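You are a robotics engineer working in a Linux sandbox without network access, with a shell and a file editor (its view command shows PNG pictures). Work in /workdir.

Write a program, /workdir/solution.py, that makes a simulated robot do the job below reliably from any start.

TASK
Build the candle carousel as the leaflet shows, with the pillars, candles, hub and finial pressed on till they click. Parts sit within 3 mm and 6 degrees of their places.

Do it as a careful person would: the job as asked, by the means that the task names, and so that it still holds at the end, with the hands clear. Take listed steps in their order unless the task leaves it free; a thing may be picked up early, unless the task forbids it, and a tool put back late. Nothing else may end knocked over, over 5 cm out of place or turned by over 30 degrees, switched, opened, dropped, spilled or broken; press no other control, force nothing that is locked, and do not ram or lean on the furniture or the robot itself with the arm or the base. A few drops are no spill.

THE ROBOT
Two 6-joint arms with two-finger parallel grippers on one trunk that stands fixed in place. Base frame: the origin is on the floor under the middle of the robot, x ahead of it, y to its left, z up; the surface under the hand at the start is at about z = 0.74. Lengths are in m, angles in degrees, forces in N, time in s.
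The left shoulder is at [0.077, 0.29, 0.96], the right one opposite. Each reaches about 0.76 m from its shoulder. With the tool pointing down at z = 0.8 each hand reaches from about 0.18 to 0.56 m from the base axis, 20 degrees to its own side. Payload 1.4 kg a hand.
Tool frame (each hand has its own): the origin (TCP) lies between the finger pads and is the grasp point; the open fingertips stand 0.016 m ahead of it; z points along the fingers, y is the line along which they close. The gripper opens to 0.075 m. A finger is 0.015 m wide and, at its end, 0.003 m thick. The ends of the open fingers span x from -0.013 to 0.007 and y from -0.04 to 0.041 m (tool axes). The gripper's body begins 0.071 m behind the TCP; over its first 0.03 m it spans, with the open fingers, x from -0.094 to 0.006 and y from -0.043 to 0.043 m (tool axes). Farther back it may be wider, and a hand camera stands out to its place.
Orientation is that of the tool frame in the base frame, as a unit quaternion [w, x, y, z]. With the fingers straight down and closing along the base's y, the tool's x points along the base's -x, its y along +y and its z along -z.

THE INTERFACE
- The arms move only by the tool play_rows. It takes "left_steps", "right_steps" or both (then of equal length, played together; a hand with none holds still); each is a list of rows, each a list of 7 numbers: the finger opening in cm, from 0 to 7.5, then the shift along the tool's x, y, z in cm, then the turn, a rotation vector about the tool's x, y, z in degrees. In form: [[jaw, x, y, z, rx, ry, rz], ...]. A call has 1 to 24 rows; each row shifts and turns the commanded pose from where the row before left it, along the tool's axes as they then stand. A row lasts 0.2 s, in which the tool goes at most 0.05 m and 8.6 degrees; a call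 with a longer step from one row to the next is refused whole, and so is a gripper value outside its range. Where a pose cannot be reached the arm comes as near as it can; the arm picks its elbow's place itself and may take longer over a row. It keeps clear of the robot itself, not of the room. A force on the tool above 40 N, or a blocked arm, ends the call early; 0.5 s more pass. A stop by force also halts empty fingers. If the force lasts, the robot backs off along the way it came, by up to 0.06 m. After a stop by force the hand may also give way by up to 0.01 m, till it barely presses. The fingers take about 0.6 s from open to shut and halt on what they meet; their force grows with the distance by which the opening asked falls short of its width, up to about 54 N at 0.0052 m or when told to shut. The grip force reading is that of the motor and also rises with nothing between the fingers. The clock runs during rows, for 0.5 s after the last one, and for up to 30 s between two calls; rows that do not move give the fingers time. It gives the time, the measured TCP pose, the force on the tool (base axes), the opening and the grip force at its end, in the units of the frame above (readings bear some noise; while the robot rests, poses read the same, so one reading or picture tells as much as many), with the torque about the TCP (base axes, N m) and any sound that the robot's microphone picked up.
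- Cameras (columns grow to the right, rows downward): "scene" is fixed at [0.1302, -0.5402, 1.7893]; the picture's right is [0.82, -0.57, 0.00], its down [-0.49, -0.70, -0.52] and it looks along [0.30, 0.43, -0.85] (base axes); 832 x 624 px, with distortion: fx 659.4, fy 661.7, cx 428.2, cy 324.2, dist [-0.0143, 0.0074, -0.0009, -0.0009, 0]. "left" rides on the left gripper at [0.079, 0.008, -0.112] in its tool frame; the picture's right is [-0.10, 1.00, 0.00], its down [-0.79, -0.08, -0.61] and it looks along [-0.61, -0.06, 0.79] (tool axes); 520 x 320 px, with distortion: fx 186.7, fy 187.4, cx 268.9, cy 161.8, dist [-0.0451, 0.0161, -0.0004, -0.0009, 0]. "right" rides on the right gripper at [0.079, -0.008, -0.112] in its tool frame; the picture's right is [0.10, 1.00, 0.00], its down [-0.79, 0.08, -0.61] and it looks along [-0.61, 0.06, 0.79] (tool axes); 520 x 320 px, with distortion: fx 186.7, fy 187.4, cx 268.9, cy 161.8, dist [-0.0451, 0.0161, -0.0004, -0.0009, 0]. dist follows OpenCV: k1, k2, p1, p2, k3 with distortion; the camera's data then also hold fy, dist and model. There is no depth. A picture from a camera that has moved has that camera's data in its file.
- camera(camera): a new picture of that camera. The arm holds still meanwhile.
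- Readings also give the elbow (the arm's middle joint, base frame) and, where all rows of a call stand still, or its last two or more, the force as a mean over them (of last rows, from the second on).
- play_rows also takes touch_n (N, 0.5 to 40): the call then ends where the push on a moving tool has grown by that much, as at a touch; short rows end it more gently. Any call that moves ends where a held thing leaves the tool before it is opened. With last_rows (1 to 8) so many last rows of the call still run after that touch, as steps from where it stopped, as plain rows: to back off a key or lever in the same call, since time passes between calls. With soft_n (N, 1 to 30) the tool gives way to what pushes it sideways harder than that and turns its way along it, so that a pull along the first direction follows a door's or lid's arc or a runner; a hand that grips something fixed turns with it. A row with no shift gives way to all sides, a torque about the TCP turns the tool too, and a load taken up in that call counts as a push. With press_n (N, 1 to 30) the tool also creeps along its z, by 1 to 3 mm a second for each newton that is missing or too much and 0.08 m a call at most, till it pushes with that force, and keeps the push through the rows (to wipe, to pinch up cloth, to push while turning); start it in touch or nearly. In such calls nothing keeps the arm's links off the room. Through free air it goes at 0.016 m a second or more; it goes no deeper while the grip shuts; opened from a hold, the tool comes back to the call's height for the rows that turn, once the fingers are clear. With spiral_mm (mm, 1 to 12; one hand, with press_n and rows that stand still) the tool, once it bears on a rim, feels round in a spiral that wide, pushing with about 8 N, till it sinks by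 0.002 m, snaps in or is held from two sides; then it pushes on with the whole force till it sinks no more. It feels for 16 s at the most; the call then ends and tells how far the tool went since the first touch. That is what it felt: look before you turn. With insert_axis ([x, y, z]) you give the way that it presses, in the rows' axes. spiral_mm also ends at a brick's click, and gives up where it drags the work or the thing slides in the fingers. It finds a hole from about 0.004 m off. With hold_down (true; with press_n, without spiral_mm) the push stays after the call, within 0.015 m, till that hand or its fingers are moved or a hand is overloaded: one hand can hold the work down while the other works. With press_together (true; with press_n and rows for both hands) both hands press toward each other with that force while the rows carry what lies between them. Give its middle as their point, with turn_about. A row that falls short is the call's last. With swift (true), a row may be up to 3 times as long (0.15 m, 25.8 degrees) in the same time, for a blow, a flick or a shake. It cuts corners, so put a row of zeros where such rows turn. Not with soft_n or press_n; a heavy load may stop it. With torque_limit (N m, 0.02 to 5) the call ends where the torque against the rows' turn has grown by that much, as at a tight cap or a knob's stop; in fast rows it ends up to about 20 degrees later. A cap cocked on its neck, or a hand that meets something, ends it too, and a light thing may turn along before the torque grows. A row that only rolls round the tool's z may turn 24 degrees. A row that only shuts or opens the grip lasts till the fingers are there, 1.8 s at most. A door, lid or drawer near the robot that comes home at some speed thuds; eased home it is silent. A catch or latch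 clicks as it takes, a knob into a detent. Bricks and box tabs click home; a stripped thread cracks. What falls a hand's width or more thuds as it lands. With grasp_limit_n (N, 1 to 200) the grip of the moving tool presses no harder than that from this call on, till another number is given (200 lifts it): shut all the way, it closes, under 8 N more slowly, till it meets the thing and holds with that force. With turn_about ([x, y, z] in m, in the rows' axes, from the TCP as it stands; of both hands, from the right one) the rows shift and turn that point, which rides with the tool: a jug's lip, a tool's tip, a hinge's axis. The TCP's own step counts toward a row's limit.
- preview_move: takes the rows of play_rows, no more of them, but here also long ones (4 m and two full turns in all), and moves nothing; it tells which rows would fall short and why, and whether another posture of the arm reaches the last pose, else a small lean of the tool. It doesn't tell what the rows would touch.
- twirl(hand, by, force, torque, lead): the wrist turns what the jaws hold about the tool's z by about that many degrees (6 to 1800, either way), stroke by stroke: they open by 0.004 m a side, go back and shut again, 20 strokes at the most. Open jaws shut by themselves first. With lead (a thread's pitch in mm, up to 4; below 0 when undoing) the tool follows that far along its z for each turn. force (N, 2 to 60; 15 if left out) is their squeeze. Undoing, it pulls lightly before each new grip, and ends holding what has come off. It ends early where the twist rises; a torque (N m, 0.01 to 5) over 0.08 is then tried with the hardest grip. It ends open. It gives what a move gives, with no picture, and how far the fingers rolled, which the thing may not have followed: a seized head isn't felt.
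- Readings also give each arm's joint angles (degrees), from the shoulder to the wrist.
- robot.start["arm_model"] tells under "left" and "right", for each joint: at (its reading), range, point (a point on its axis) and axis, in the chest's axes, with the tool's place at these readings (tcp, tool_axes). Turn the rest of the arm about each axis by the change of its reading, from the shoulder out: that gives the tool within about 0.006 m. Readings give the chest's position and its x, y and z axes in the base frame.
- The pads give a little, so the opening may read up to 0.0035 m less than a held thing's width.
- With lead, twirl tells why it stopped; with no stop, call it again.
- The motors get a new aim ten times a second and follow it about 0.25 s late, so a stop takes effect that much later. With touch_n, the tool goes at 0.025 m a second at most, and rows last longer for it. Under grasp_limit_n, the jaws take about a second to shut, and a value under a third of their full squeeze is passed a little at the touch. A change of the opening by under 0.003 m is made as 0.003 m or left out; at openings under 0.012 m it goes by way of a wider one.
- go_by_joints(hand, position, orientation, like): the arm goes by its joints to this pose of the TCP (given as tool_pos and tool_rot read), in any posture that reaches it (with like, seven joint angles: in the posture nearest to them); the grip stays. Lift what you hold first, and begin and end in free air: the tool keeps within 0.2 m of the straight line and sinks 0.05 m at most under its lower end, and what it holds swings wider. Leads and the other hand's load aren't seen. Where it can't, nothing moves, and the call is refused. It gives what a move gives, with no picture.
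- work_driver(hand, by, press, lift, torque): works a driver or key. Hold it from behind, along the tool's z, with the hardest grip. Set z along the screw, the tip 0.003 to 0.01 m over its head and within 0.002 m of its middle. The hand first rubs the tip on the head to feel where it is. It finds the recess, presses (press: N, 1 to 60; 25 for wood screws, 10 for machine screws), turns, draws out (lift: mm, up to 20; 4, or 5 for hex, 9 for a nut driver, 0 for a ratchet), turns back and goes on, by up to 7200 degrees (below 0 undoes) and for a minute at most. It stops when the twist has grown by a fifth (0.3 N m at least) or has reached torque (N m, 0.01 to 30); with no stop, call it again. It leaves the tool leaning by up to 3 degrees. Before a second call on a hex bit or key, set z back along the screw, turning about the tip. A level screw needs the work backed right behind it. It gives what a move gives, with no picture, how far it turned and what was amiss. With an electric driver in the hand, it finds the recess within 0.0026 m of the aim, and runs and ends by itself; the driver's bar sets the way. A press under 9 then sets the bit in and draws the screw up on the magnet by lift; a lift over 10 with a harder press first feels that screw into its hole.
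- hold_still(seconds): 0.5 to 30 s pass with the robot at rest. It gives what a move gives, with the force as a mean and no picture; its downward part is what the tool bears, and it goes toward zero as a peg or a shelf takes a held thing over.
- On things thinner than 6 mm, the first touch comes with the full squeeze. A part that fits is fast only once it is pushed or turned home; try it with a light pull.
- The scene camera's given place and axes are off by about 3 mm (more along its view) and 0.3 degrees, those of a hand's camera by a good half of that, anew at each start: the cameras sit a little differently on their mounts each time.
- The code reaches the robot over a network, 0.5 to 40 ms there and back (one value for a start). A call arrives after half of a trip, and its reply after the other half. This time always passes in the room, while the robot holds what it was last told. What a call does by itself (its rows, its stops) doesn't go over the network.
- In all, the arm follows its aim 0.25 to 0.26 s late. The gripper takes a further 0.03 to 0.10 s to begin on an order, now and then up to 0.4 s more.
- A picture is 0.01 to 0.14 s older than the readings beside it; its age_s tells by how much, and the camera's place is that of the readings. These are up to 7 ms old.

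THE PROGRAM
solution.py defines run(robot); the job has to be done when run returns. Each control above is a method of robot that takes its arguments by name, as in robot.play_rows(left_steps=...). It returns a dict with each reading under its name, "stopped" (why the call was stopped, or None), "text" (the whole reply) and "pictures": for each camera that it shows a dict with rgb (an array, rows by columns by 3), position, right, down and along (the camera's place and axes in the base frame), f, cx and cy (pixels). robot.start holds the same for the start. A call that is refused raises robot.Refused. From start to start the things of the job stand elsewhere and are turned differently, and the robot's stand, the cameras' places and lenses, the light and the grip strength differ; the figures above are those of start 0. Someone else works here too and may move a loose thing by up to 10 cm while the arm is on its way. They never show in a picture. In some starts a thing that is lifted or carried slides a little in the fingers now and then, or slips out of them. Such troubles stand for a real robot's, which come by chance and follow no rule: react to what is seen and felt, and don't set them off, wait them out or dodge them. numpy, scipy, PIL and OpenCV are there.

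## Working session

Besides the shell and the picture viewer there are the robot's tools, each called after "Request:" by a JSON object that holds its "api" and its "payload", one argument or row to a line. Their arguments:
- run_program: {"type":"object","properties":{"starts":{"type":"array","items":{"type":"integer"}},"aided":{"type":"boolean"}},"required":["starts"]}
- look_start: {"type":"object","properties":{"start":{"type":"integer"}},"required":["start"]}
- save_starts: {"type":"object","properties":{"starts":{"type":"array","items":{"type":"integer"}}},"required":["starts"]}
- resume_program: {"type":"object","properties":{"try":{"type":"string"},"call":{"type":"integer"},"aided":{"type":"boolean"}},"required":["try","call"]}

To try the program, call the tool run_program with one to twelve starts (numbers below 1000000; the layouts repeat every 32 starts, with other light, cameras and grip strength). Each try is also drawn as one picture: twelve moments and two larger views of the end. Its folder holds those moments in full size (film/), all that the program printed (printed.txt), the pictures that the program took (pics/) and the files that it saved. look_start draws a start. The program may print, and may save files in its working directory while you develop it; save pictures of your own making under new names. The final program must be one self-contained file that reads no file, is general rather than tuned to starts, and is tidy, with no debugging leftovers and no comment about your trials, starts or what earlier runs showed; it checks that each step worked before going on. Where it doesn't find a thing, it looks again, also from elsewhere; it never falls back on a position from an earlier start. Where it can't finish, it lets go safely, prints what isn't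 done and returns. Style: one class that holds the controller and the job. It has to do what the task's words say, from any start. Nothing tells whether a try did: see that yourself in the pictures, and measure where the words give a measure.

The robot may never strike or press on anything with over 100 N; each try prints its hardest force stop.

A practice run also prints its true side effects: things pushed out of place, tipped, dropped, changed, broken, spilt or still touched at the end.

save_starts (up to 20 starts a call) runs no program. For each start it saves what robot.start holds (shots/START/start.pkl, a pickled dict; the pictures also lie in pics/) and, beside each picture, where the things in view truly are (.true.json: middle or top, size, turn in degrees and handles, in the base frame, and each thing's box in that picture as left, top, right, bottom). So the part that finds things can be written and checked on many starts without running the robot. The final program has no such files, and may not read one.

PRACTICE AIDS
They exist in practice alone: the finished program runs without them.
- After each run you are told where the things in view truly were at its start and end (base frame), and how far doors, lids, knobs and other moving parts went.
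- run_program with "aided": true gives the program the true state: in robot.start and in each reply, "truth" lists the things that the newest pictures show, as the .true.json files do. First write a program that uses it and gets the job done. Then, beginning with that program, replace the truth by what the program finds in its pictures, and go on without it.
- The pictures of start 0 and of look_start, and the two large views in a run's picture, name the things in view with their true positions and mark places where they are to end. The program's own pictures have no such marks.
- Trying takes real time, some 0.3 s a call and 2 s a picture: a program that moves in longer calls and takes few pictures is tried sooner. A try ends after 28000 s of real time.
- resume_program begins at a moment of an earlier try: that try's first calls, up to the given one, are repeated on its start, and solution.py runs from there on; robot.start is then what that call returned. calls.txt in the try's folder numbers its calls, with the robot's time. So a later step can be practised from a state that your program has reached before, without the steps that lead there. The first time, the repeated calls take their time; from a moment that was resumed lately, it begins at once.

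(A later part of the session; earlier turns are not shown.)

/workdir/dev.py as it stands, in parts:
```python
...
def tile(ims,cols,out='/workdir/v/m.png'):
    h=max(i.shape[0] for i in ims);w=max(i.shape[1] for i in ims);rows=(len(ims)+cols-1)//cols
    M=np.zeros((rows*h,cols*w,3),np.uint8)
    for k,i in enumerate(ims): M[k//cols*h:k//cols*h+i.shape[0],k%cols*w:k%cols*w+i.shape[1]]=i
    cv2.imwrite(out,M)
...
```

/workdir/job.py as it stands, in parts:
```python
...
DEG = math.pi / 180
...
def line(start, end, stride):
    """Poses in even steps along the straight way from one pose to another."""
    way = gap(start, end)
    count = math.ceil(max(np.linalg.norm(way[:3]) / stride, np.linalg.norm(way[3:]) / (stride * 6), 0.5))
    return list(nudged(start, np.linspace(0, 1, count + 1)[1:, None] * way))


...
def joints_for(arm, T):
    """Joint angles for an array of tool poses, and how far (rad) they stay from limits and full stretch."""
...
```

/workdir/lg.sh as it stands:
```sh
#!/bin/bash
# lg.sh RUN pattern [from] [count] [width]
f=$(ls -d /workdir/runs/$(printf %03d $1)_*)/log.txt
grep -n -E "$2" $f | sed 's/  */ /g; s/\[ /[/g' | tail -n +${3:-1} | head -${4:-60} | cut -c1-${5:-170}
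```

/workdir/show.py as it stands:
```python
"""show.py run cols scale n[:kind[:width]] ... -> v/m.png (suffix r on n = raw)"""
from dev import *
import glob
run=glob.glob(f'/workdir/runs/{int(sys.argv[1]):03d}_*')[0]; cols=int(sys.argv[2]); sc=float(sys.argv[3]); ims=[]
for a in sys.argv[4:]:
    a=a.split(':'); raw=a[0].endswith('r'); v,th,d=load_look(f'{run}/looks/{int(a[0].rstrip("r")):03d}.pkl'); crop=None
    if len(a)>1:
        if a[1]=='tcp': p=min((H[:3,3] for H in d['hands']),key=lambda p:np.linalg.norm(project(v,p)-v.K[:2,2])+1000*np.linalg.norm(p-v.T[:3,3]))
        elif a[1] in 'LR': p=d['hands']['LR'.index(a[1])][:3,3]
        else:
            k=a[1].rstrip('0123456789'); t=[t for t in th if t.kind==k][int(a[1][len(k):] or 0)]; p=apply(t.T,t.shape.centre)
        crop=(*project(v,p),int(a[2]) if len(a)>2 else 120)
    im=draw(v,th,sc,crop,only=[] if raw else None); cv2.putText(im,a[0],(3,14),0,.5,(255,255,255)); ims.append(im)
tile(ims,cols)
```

```bash
cd /workdir; ./lg.sh 40 'CHECKPOINT|MOVE|TROUB|POKE|DRAG|REPR|RELEASED|heard|down|DRAWN|SLID|shut|home|push|SEARCH|SIGHT' 1 120 200
```

```text
2:[566] CHECKPOINT c411 call 411 real 0 robot 0
6:[566] MOVE yoke right cost 4.4 from [618.5 -359.7 739.8] to base [504.9 93. 887.3] grip [0. 0. 19.] [0.7 0.2 -0.6] 
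11:[584] shut 26.8 27.4 [0. -0.6 0.8]
18:[598] down 8 0.7,-0.3,1.1/0 -0.2,0.2,-3.3/0 -0.1,0.4,-9.7/0
21:[602] play r 1 at [500.8 89.5 921. ] w 26.8 heard: pop
22:[603] play r 1 at [501.3 89.1 919.8] w 26.8 heard: pop
23:[604] play r 2 at [498.3 88.6 912.9] w 26.8 heard: snap, pop
24:[604] down 7 -0.6,-1.5,3.4/0 0.8,0.7,0.2/0 1.8,2.1,-0.6/0 2.1,1.7,-1.8/0 2.2,1.6,-1.8/0 -1.1,0.8,-8.8/1
25:[604] home [-1. 0.8 1. ] [-0.8 0.7 0.1]
26:[605] play r 1 at [499.4 87.4 912.7] w 40.9 heard: snap, snap
28:[606] RELEASED yoke 0.70/354 [-0.2 0.1 -0.4] tilt 0.2
30:[606] CHECKPOINT c448 call 448 real 29 robot 25
34:[606] MOVE hub left cost 0.6 from [298.8 83. 739.7] to turntable [505.1 93.1 930.3] grip [0. 0. 20.] [0.6 0. -0.8] 
39:[624] shut 54.7 56.0 [1.7 -0.4 -0. ]
42:[625] SLID? 0.64 0.60 [-0.6 -0. 1.7] [0. 1.1 -0.7]
47:[636] play l 1 at [503. 95.4 962.7] w 54.7 heard: pop, pop, pop
48:[636] play l 1 at [501. 95.8 958.9] w 54.7 heard: snap, snap
49:[638] down 10 1.7,-1.4,3.4/0 1.5,0.4,0.9/0 1.5,0.2,-1.6/0 1.9,0.5,-2.7/0 -0.2,0.9,-6.6/0 0.5,-0.4,-8.2/0 0.1,-0.7,-9.6/0
50:[638] home [0.2 -0.6 2.2] [0.1 0.1 -0.4]
51:[643] play l 23 {'pressing': True} at [500.2 94.9 954.7] w 54.7 heard: snap
52:[643] push 20 [-0.9 0.7 -1.2] 0
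55:[645] RELEASED hub 0.83/173 [-0.1 -0. -0.1] tilt 0.0
57:[645] CHECKPOINT c475 call 475 real 59 robot 49
59:[645] REPRESS pillar [577.4 89.4 746. ] 6 7
63:[658] play l 20 {'pressing': True} at [561.4 92.2 910.2] w 0.0 heard: snap
64:[658] push 15 [-0.3 0.9 -1.9] 0
66:[660] CHECKPOINT c481 call 481 real 70 robot 58
69:[660] MOVE vane left cost 1.9 from [485.7 381.1 763.7] to hub [521.1 84.4 959.3] grip [21. 0. 5.4] [0.6 0. -0.8] 
75:[669] shut 9.0 9.8 [0.6 0.1 -0.1]
77:[675] DRAWN tray 0.67/302 [4. 0.4 20. ] [0.2 -0.8 -0.2]
82:[687] down 9 0.4,0.6,3.4/0 -0.2,0.5,0.0/0 1.0,0.3,-2.0/0 -1.0,0.2,-5.2/0 -0.2,0.5,-8.0/0 -0.4,0.6,-9.9/0
83:[687] home [-0.3 0.5 2.1] [0.4 0. 0. ]
84:[689] push 2.5 [-1.4 0.5 -2.1] -1
86:[691] RELEASED vane 0.67/60 [0.4 0.2 0.2] tilt 2.1
88:[691] CHECKPOINT c508 call 508 real 94 robot 79
91:[691] MOVE vane left cost 3.8 from [690.6 536.1 750.3] to hub [487.5 101. 959.5] grip [21. 0. 5.4] [-0.6 0.4 -0.7] askew
97:[701] shut 12.6 9.8 [0.8 -0.5 -0.8]
98:[704] TROUBLE the jaws missed the vane
100:[704] CHECKPOINT c517 call 517 real 101 robot 84
103:[704] POKE vane 30 cost 0.4
108:[717] CHECKPOINT c525 call 525 real 111 robot 91
112:[717] MOVE vane left cost 2.7 from [541. 274. 750.8] to hub [516.8 77.7 959.4] grip [21. 0. 5.4] [0.6 0.2 -0.7] askew
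117:[728] shut 8.8 9.8 [3.8 -0.9 5.9]
124:[745] down 13 0.2,-0.1,2.5/0 0.6,-0.6,0.9/0 1.4,-0.9,0.6/0 1.4,-1.4,0.6/1 0.9,-0.9,-0.1/2 1.5,-1.5,0.7/1 1.2,-1.3,-0.3/2 1.9,-0.5,0.1/1 1.5,-1.3,-0.2/2 1.3,-1.8,-0.5/3
127:[757] down 13 0.1,0.4,1.0/0 0.2,-0.4,0.6/0 -1.0,1.1,-1.2/1 -0.6,0.8,-1.1/1 -0.8,0.8,-1.8/2 -0.7,0.4,-1.3/1 -0.5,0.9,-1.4/2 -4.6,2.8,-12.0/3
128:[757] home [-4.3 2.8 -0. ] [0.8 1.4 0.1]
129:[759] push 2.5 [1.5 -1.6 0.4] -1
131:[761] RELEASED vane 0.77/63 [0.4 0. 0.1] tilt 2.1
133:[761] CHECKPOINT c568 call 568 real 144 robot 120
137:[761] SIGHT vane 0.78 was 0.47 [674.1 486.1 771.6] False [-16.4 -50.2 21.9]
138:[761] MOVE vane left cost 1.0 from [674.9 486.6 771.5] to hub [494.4 107.5 959.2] grip [21. 0. 5.4] [-0.5 0. -0.9] 
141:[768] SIGHT vane 1.14 was 0.07 [687.1 534.6 750.5] False [13.1 47.5 -21.2]
144:[768] CHECKPOINT c571 call 571 real 150 robot 123
147:[768] MOVE vane left cost 3.7 from [688.2 534.4 750.1] to hub [494.3 107.3 959.2] grip [21. 0. 5.4] [-0.6 0.4 -0.7] askew
153:[776] shut 13.1 9.8 [0.1 0.4 1.1]
154:[778] TROUBLE the jaws missed the vane
156:[778] CHECKPOINT c580 call 580 real 157 robot 129
159:[778] MOVE vane left cost 3.6 from [688.3 534.6 750. ] to hub [494.2 107.1 959.2] grip [21. 0. 5.4] [-0.6 0.4 -0.7] askew
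162:[780] SIGHT vane 1.04 was 0.48 [684. 537.6 750.2] False [-4.3 2.9 0.1]
166:[785] shut 12.4 9.8 [2.1 0.7 3.3]
169:[787] SLID? 0.24 0.34 [-28.2 -0.2 6. ] [0.7 -20.1 3.4]
172:[791] SLID? 0.30 0.39 [-31.8 0.8 -7.5] [1.7 -24.7 -1.2]
175:[793] SLID? 0.28 0.39 [-5.4 -0.8 2.2] [-2.6 -2. 2.2]
176:[805] down 14 -0.3,0.1,-0.4/0 1.6,-1.0,-2.5/0 2.9,0.1,-2.5/0 2.3,-0.9,-2.6/1 0.4,0.6,-6.4/2 1.5,-0.8,-6.1/1 1.0,-1.8,-6.8/2 0.8,-2.5,-6.4/1 0.9,-1.5,-6.7/2 0.8,-1.1,-7.2/3
177:[805] home [0.7 -1. 4.8] [-0.1 -0.8 -0.3]
178:[806] push 2.5 [-1.3 0.8 1.3] -1
180:[809] RELEASED vane 0.21/162 [0.3 0.8 6.3] tilt 2.4
183:[809] CHECKPOINT c611 call 611 real 184 robot 151
187:[809] SIGHT vane 0.80 was 0.12 [578.2 288.4 752. ] False [85.6 181.5 -213.1]
188:[809] MOVE vane left cost 1.0 from [578.9 289.9 750.6] to hub [485.9 90. 959.2] grip [21. 0. 5.4] [-0.6 0. -0.8] 
193:[815] CHECKPOINT c614 call 614 real 189 robot 154
196:[815] SIGHT vane 0.93 new [579.1 288.9 751.5] False 
197:[815] MOVE vane left cost 1.0 from [579. 289.4 751.3] to hub [485.9 90. 959.2] grip [21. 0. 5.4] [-0.5 0. -0.9] 
202:[819] CHECKPOINT c617 call 617 real 194 robot 156
205:[819] SIGHT vane 0.75 new [578. 286.9 754.1] False 
206:[819] MOVE vane left cost 0.7 from [577.9 287. 754. ] to hub [485.9 90. 959.2] grip [21. 0. 5.4] [-0.5 0. -0.9] 
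211:[822] CHECKPOINT c620 call 620 real 199 robot 158
214:[822] POKE vane 45 cost 0.2
219:[837] CHECKPOINT c628 call 628 real 210 robot 166
222:[837] SIGHT vane 1.09 new [296.7 166.7 746.1] False 
223:[837] MOVE vane left cost 3.1 from [380.2 508.5 751.4] to hub [511.6 75.6 959.2] grip [21. 0. 5.4] [0.6 0.2 -0.7] askew
228:[850] shut 9.2 9.8 [1.1 1. 0.7]
235:[865] down 7 -1.2,0.5,1.3/0 -0.4,-0.9,0.1/0 0.1,-0.2,0.1/0 -2.0,1.7,-4.1/1 -1.5,0.8,-10.7/1
236:[865] home [-1.4 0.8 1.3] [0.4 0.2 -0.1]
237:[867] push 2.5 [0.6 -0.9 -0.3] -1
239:[869] RELEASED vane 0.85/61 [0.5 0.1 -0. ] tilt 2.3
241:[869] CHECKPOINT c654 call 654 real 234 robot 186
244:[869] MOVE vane left cost 12.0 from [297.3 169.4 742.2] to table [438.5 526.5 752.3] grip [8. 0. 5.4] [0. 0.5 -0.9] askew
249:[886] shut 8.8 9.8 [0.8 -0.1 0.3]
252:[887] SLID? 0.44 0.68 [-1. 0.2 -3.3] [0.5 -17.6 1.6]
256:[893] SLID? 0.39 0.44 [-2.1 -0.2 6.1] [-0.2 -5.8 -1. ]
257:[914] down 27 1.2,0.0,2.9/0 1.2,-0.1,3.0/0 1.1,-0.1,2.0/0 1.4,-0.5,0.9/0 1.9,-0.1,0.2/0 2.1,-0.3,-0.7/0
259:[917] RELEASED vane 0.75/122 [-3.6 -2.7 -2. ] tilt 6.7
261:[917] CHECKPOINT c697 call 697 real 266 robot 209
264:[917] POKE vane 60 cost 0.3
269:[934] CHECKPOINT c705 call 705 real 279 robot 219
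272:[934] MOVE vane left cost 3.8 from [443. 522.8 751.8] to hub [510.5 75.2 959.2] grip [21. 0. 5.4] [0.6 0.2 -0.7] askew
279:[946] CHECKPOINT c712 call 712 real 286 robot 224
283:[946] MOVE vane left cost 3.9 from [443.5 522.9 751.6] to hub [510.4 75.2 959.2] grip [21. 0. 5.4] [0.6 0.2 -0.7] askew
290:[952] CHECKPOINT c718 call 718 real 291 robot 227
294:[952] MOVE vane left cost 3.8 from [443.6 522.9 751.6] to hub [510.4 75.1 959.2] grip [21. 0. 5.4] [0.6 0.2 -0.7] askew
301:[957] CHECKPOINT c724 call 724 real 296 robot 231
305:[957] MOVE vane left cost 3.8 from [443.7 522.9 751.6] to hub [510.4 75.1 959.1] grip [21. 0. 5.4] [0.6 0.2 -0.7] askew
312:[963] CHECKPOINT c730 call 730 real 301 robot 234
316:[963] MOVE vane left cost 3.9 from [443.8 522.9 751.7] to hub [510.4 75.1 959.1] grip [21. 0. 5.4] [0.6 0.2 -0.7] askew
323:[969] CHECKPOINT c736 call 736 real 307 robot 237
327:[969] MOVE vane left cost 3.8 from [443.7 523. 751.7] to hub [510.4 75. 959.1] grip [21. 0. 5.4] [0.6 0.2 -0.7] askew
334:[975] CHECKPOINT c742 call 742 real 312 robot 240
338:[975] MOVE vane left cost 3.8 from [443.8 523. 751.7] to hub [510.4 75. 959. ] grip [21. 0. 5.4] [0.6 0.2 -0.7] askew
345:[980] CHECKPOINT c748 call 748 real 317 robot 243
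349:[980] MOVE vane left cost 3.8 from [443.8 523. 751.7] to hub [510.4 75. 959. ] grip [21. 0. 5.4] [0.6 0.2 -0.7] askew
356:[986] CHECKPOINT c754 call 754 real 322 robot 246
360:[986] MOVE vane left cost 3.8 from [443.8 523. 751.7] to hub [510.4 75. 959. ] grip [21. 0. 5.4] [0.6 0.2 -0.7] askew
367:[991] CHECKPOINT c760 call 760 real 327 robot 250
371:[991] MOVE vane left cost 3.7 from [443.8 523. 751.7] to hub [510.4 75. 958.9] grip [21. 0. 5.4] [0.6 0.2 -0.7] askew
378:[997] CHECKPOINT c766 call 766 real 332 robot 253
382:[997] MOVE vane left cost 3.7 from [443.8 523. 751.7] to hub [510.4 75. 958.9] grip [21. 0. 5.4] [0.6 0.2 -0.7] askew
389:[1002] CHECKPOINT c772 call 772 real 337 robot 256
393:[1002] MOVE vane left cost 3.7 from [443.8 523.1 751.7] to hub [510.5 75.1 958.9] grip [21. 0. 5.4] [0.6 0.2 -0.7] askew
400:[1008] CHECKPOINT c778 call 778 real 341 robot 258
```

```bash
cd /workdir; sed -n '272,289p;160,181p' runs/040_start0/log.txt | sed 's/  */ /g; s/\[ /[/g' | cut -c1-170;  ./lg.sh 40 'MOVE|TROUB|POKE|DRAG|REPR|RELEASED|heard|down|DRAWN|SLID|shut|home|push|SEARCH|SIGHT' 100 200 200 | grep -v "from \[443" | tail -32
```

```text
[780] LOOK 128 left moved [0.4 0.2 0.1 -0.3 0.6 0.3] 0.24s vane 0.48/147
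[780] DOUBT vane 0.48/147 0.95 1.00 [688.3 534.7 750. ]
[780] SIGHT vane 1.04 was 0.48 [684. 537.6 750.2] False [-4.3 2.9 0.1]
[780] confirm vane 0.48/147 True [-4. 2.9 -0.3] [-0.4 0.7 2.1]
[782] LOOK 129 left moved [-1. 2.4 0.6 -0.2 0.2 0.1] 0.16s 
[782] near 0.61/161
[785] shut 12.4 9.8 [2.1 0.7 3.3]
[787] LOOK 130 left moved [0.1 0.2 -0.9 -0. 0.3 0.3] 0.14s vane 0.20/138
[787] load 0.20/138
[787] SLID? 0.24 0.34 [-28.2 -0.2 6. ] [0.7 -20.1 3.4]
[791] LOOK 131 left moved [0.1 1.1 -0.1 0. -0.2 0.1] 0.45s yoke 0.34/101 hub 0.01/22 vane 0.24/140
[791] load 0.24/140
[791] SLID? 0.30 0.39 [-31.8 0.8 -7.5] [1.7 -24.7 -1.2]
[793] LOOK 132 left moved [-0.4 -1.1 0.3 -0.1 -0.1 -0.2] 0.48s yoke 0.44/107 fini 0.54/52 hub 0.36/35 vane 0.20/137
[793] load 0.20/137
[793] SLID? 0.28 0.39 [-5.4 -0.8 2.2] [-2.6 -2. 2.2]
[805] down 14 -0.3,0.1,-0.4/0 1.6,-1.0,-2.5/0 2.9,0.1,-2.5/0 2.3,-0.9,-2.6/1 0.4,0.6,-6.4/2 1.5,-0.8,-6.1/1 1.0,-1.8,-6.8/2 0.8,-2.5,-6.4/1 0.9,-1.5,-6.7/2 0.8,-1.1,-7.2/
[805] home [0.7 -1. 4.8] [-0.1 -0.8 -0.3]
[806] push 2.5 [-1.3 0.8 1.3] -1
[809] LOOK 133 left moved [0.3 0.2 -0.1 -0. 0. 0. ] 0.47s yoke 0.42/186 tree 0.00/30 turn 0.22/36 vane 0.21/162
[809] RELEASED vane 0.21/162 [0.3 0.8 6.3] tilt 2.4
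[809] DOUBT vane 0.21/162 0.01 0.98 [493.1 106.7 965.4]
[934] MOVE vane left cost 3.8 from [443. 522.8 751.8] to hub [510.5 75.2 959.2] grip [21. 0. 5.4] [0.6 0.2 -0.7] askew
[942] LOOK 160 left moved [0.3 0.4 -0.7 -0.1 -0.1 -0. ] 0.20s vane 0.23/86
[942] DOUBT vane 0.23/86 0.45 0.90 [443.4 522.8 751.6]
[942] confirm vane 0.23/86 True [0.5 0.1 -0.2] [0.1 0.3 0.3]
[945] LOOK 161 left moved [0.3 -0.2 -0.3 -0.1 0. 0.1] 0.15s vane 0.12/72
[945] near 0.12/72

[946] CHECKPOINT c712 call 712 real 286 robot 224
[946] STEP vane
[946] LOOK 162 scene moved [0. -0. 0. 0. 0. 0.] 0.60s vane 0.09/23
[946] DOUBT vane 0.09/23 -0.03 0.24 [443.5 522.9 751.6]
[946] MOVE vane left cost 3.9 from [443.5 522.9 751.6] to hub [510.4 75.2 959.2] grip [21. 0. 5.4] [0.6 0.2 -0.7] askew
[948] LOOK 163 left moved [-0.7 1.2 -0.1 0. -0. -0. ] 0.18s vane 0.18/84
[948] DOUBT vane 0.18/84 0.48 0.92 [443.6 522.9 751.7]
[948] confirm vane 0.18/84 True [0.1 0.1 0. ] [-0.1 0.1 0. ]
[950] LOOK 164 left moved [0.6 -0.7 -0.2 -0. 0.1 0.1] 0.14s vane 0.13/80
[950] near 0.13/80

772:[1307] DRAWN tray 0.66/305 [0.1 -1.6 17. ] [-0.4 -0.3 -0.4]
777:[1322] down 11 -1.5,-1.3,2.9/0 -0.6,0.3,2.5/0 -0.9,0.5,-1.0/1 -1.2,0.8,-2.9/1 -0.2,0.5,-4.2/0 -0.2,0.5,-5.5/0 -0.1,-0.0,-5.8/0 -1.8,0.9,-10.2/1
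778:[1322] home [-1.8 0.9 1.8] [0.1 0.8 -0. ]
779:[1324] push 2.5 [-0.4 0.1 -1.7] -1
781:[1326] RELEASED vane 0.63/63 [0.4 -0.1 0.2] tilt 2.0
786:[1326] MOVE vane right cost 9.5 from [590.6 -57.5 751.8] to table [387.2 -19.7 752.3] grip [8. 0. 5.4] [0.2 -0. -1. ] 
791:[1345] shut 9.0 9.8 [0.6 0.1 -0.6]
796:[1360] down 9 0.5,-0.1,3.0/0 0.4,0.1,1.9/0 0.5,-0.1,0.5/0 0.6,0.3,-0.9/0
798:[1363] RELEASED vane 0.99/172 [0.8 0.9 -0.2] tilt 0.5
803:[1363] POKE vane -60 cost 0.2
811:[1382] MOVE vane left cost 3.0 from [386.2 -20.5 751.8] to hub [487.7 99.9 959.3] grip [21. 0. 5.4] [-0.3 0.2 -0.9] askew
816:[1393] shut 9.0 9.8 [0.6 1.4 0.4]
823:[1406] down 8 0.3,-0.8,-0.6/0 -0.1,0.3,-7.7/0 0.5,0.0,-11.4/0
824:[1406] home [0.6 0.1 0.6] [0.3 -0.2 0.2]
825:[1408] push 2.5 [-0.6 0. -0.3] -1
827:[1410] RELEASED vane 0.84/194 [0.5 -0.1 1.2] tilt 1.9
832:[1410] DRAG vane left [705.9 419. 750.3] [585.9 419. 750.3] [0.6 0. -0.8]
840:[1426] SIGHT vane 1.26 was 0.02 [593.5 383.4 752.7] False [1.9 -34.8 2.3]
846:[1426] POKE vane 60 cost 0.3
854:[1441] POKE vane 60 cost 0.4
862:[1456] MOVE vane left cost 4.0 from [593.9 383.2 752.2] to hub [520.4 82.3 959.4] grip [21. 0. 5.4] [0.6 0.4 -0.7] askew
867:[1471] shut 12.6 9.8 [-0.5 0.2 -2.3]
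868:[1473] TROUBLE the jaws missed the vane
873:[1473] MOVE vane left cost 5.1 from [594. 383.1 751.4] to hub [520.2 82.2 959.4] grip [21. 0. 5.4] [0.6 0.4 -0.7] askew
878:[1480] shut 12.8 9.8 [0.1 -0.2 -0.5]
879:[1483] TROUBLE the jaws missed the vane
885:[1483] SIGHT vane 1.10 was 0.59 [583.6 359.4 770.1] False [-10.2 -23.3 18.7]
886:[1483] MOVE vane left cost 3.4 from [583.6 359.1 770.1] to hub [520.3 82.2 959.4] grip [21. 0. 5.4] [0.6 0.4 -0.7] askew
889:[1486] SIGHT vane 1.22 was 0.14 [590.4 379.2 753.5] False [7. 20.4 -16.9]
895:[1486] MOVE vane left cost 4.4 from [590.7 379.1 753.2] to hub [520.3 82.1 959.4] grip [21. 0. 5.4] [0.6 0.4 -0.7] askew
900:[1498] shut 13.1 9.8 [1.3 0. 1.3]
901:[1500] TROUBLE the jaws missed the vane
```

```bash
cd /workdir; export OMP_NUM_THREADS=1; ./lg.sh 40 'LOOK' 1 400 200 | grep -E "\[(88[0-9]|89[0-9]|9[01][0-9]|12[6-9][0-9])\]" | cut -c1-120 | head -20; python3 show.py 40 4 2 130:L:130 132:L:130 152:L:130 153:L:130 155:L:130 160:L:130 161:L:130 162:vane1:65
```

```text
245:[880] LOOK 151 left moved [-0.7 0.3 0.8 -0.1 0.2 0.2] 0.35s 
247:[882] LOOK 152 left moved [-0.1 -0.5 -0.4 0.1 -0.2 0.2] 0.48s 
250:[887] LOOK 153 left moved [-0.5 -0.8 -0.2 0. -0. -0.2] 0.28s vane 0.43/33
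253:[887] LOOK 153 left moved [-0. -0. 0. 0. 0. 0.] 0.29s vane 0.77/22
254:[893] LOOK 154 left moved [1. 0.8 0. 0.1 -0.1 -0. ] 0.13s vane 0.39/22
258:[917] LOOK 155 left moved [0.7 -0.6 0. 0.1 -0.1 -0.2] 0.21s 
263:[917] LOOK 156 scene moved [0. -0. 0. 0. 0. 0.] 0.61s pill 0.30/36
734:[1263] LOOK 284 left moved [-0.5 -1.1 0.1 -0.1 -0.3 -0.2] 0.39s vane 0.31/26
740:[1263] LOOK 285 scene moved [0. 0. 0. -0. 0. -0.] 0.50s pill 0.48/52 vane 0.07/58
744:[1273] LOOK 286 left moved [-0.8 -0.7 0.2 -0.2 -0.1 -0.2] 0.29s 
746:[1275] LOOK 287 left moved [0.3 -0.3 -0.1 -0. -0.1 -0. ] 0.26s fing 0.40/112
749:[1278] LOOK 288 left moved [-0.4 -0.1 -0.2 -0.1 -0.1 -0.1] 0.29s vane 0.79/68
751:[1282] LOOK 289 left moved [0.5 -0.6 1.1 -0.1 -0.2 -0.2] 0.30s vane 0.69/52
753:[1283] LOOK 290 left moved [-0.6 0.4 -0.3 -0. -0. 0.2] 0.26s vane 0.84/43
758:[1293] LOOK 291 left moved [-0.4 0.8 -0.3 -0.1 0. 0. ] 0.38s 
763:[1293] LOOK 292 scene moved [0. -0. -0. 0. 0. 0.] 0.44s pill 0.50/52 pill 0.50/52
765:[1297] LOOK 293 left moved [-0.1 -0.4 0.2 0.1 -0.2 -0.1] 0.41s vane 0.42/32
768:[1299] LOOK 294 left moved [0.3 1.5 0.1 0. -0.2 0.1] 0.39s vane 0.34/37
```

View /workdir/v/m.png

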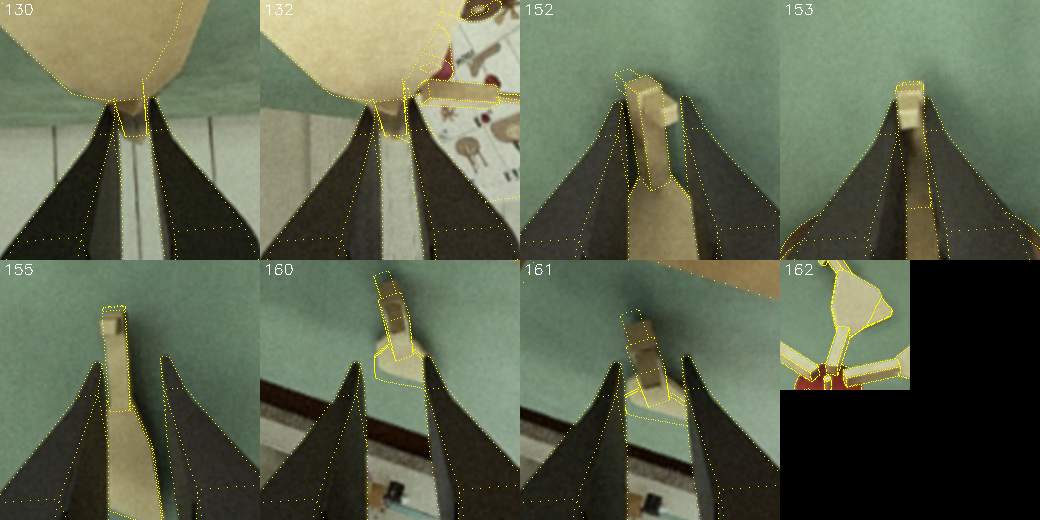

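```bash
cd /workdir; export OMP_NUM_THREADS=1; cat > t_dz.py <<'E'
from dev import *
import matplotlib; matplotlib.use('Agg'); import matplotlib.pyplot as plt
from types import SimpleNamespace as NS
def load(run):
    f=open(f'/workdir/runs/{run}/plays.pkl','rb'); o=[]
    while 1:
        try: o.append(pickle.load(f))
        except EOFError: return o
fig,ax=plt.subplots(2,3,figsize=(12,7))
for run in sys.argv[1:]:
  P=load(run); prev={}
  D=[]
  for name,foot,cmd,rd,T,F,tq,t,opt in P:
    a=NS(name=name,foot=foot); qc=joints_for(a,cmd)[0]; qr=joints_for(a,rd)[0]
    if name in prev and name=='left' and not opt:
        pc,pr,pt=prev[name]
        if t-pt<1.3 and np.linalg.norm((cmd-pc)[:3,3])<.009: D.append((qc-pr,qr-pr))
    prev[name]=(cmd,qr,t)
  D=np.array(D)/DEG
  for j in range(6): ax.flat[j].plot(D[:,0,j],D[:,1,j],'.',ms=2); ax.flat[j].set_xlim(-2,2); ax.flat[j].set_ylim(-1.5,1.5); ax.flat[j].grid(); ax.flat[j].plot([-2,2],[-2,2],'k',lw=.4); ax.flat[j].grid(True)
plt.tight_layout(); plt.savefig('v/m.png',dpi=80)
E
python3 t_dz.py 039_start0 040_start0
```

```text
Traceback (most recent call last):
  File "/workdir/t_dz.py", line 2, in <module>
    import matplotlib; matplotlib.use('Agg'); import matplotlib.pyplot as plt
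    ^^^^^^^^^^^^^^^^^
ModuleNotFoundError: No module named 'matplotlib'
```

View /workdir/v/m.png

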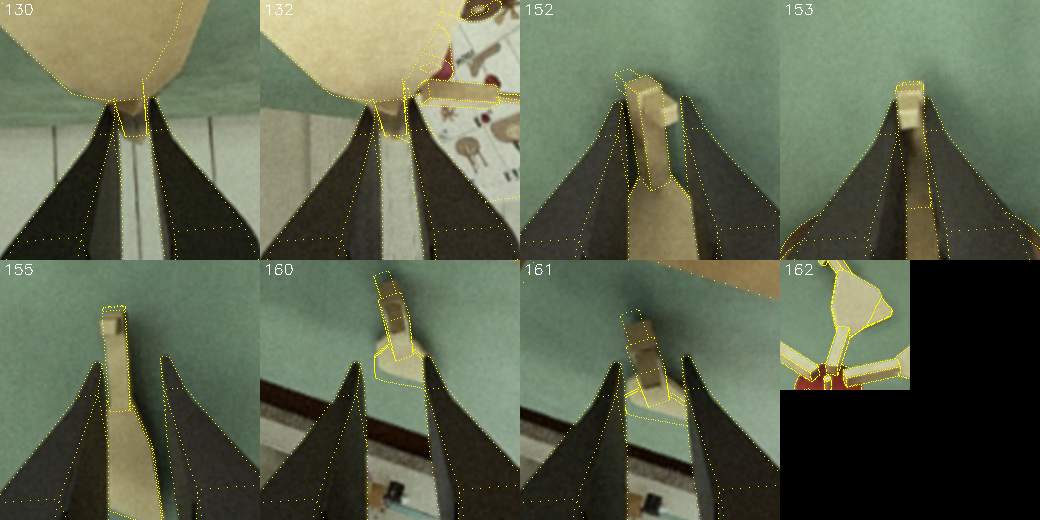

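```bash
cd /workdir; export OMP_NUM_THREADS=1; cat > t_dz.py <<'E'
from dev import *
from types import SimpleNamespace as NS
def load(run):
    f=open(f'/workdir/runs/{run}/plays.pkl','rb'); o=[]
    while 1:
        try: o.append(pickle.load(f))
        except EOFError: return o
def data(runs,arm='left'):
  D=[]
  for run in runs:
   P=load(run); prev={}
   for name,foot,cmd,rd,T,F,tq,t,opt in P:
    a=NS(name=name,foot=foot); qc=joints_for(a,cmd)[0]; qr=joints_for(a,rd)[0]
    if name in prev and name==arm and not opt:
        pc,pr,pt,pq,pm=prev[name]
        if t-pt<1.3 and np.linalg.norm((cmd-pc)[:3,3])<.009: D.append((qc-pr,qr-pr,qc-pq,pm))
        m=qr-pr
    else: m=0*qr
    prev[name]=(cmd,qr,t,qc,m)
  return np.array(D)/DEG
if __name__=='__main__':
  D=data(sys.argv[1:]); ims=[]
  for j in range(6):
    im=np.full((300,340,3),255,np.uint8); P=lambda x,y:(int(170+x*100),int(150-y*100))
    for g in (-1,0,1): cv2.line(im,P(g,-2),P(g,2),(200,200,200)); cv2.line(im,P(-2,g),P(2,g),(200,200,200))
    cv2.line(im,P(-2,-2),P(2,2),(200,200,200))
    for x,y in D[:,:2,j]: cv2.circle(im,P(x,y),1,(200,0,0),-1)
    ims.append(im)
  tile(ims,3)
E
python3 t_dz.py 039_start0 040_start0
```

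```text
(no output)
```

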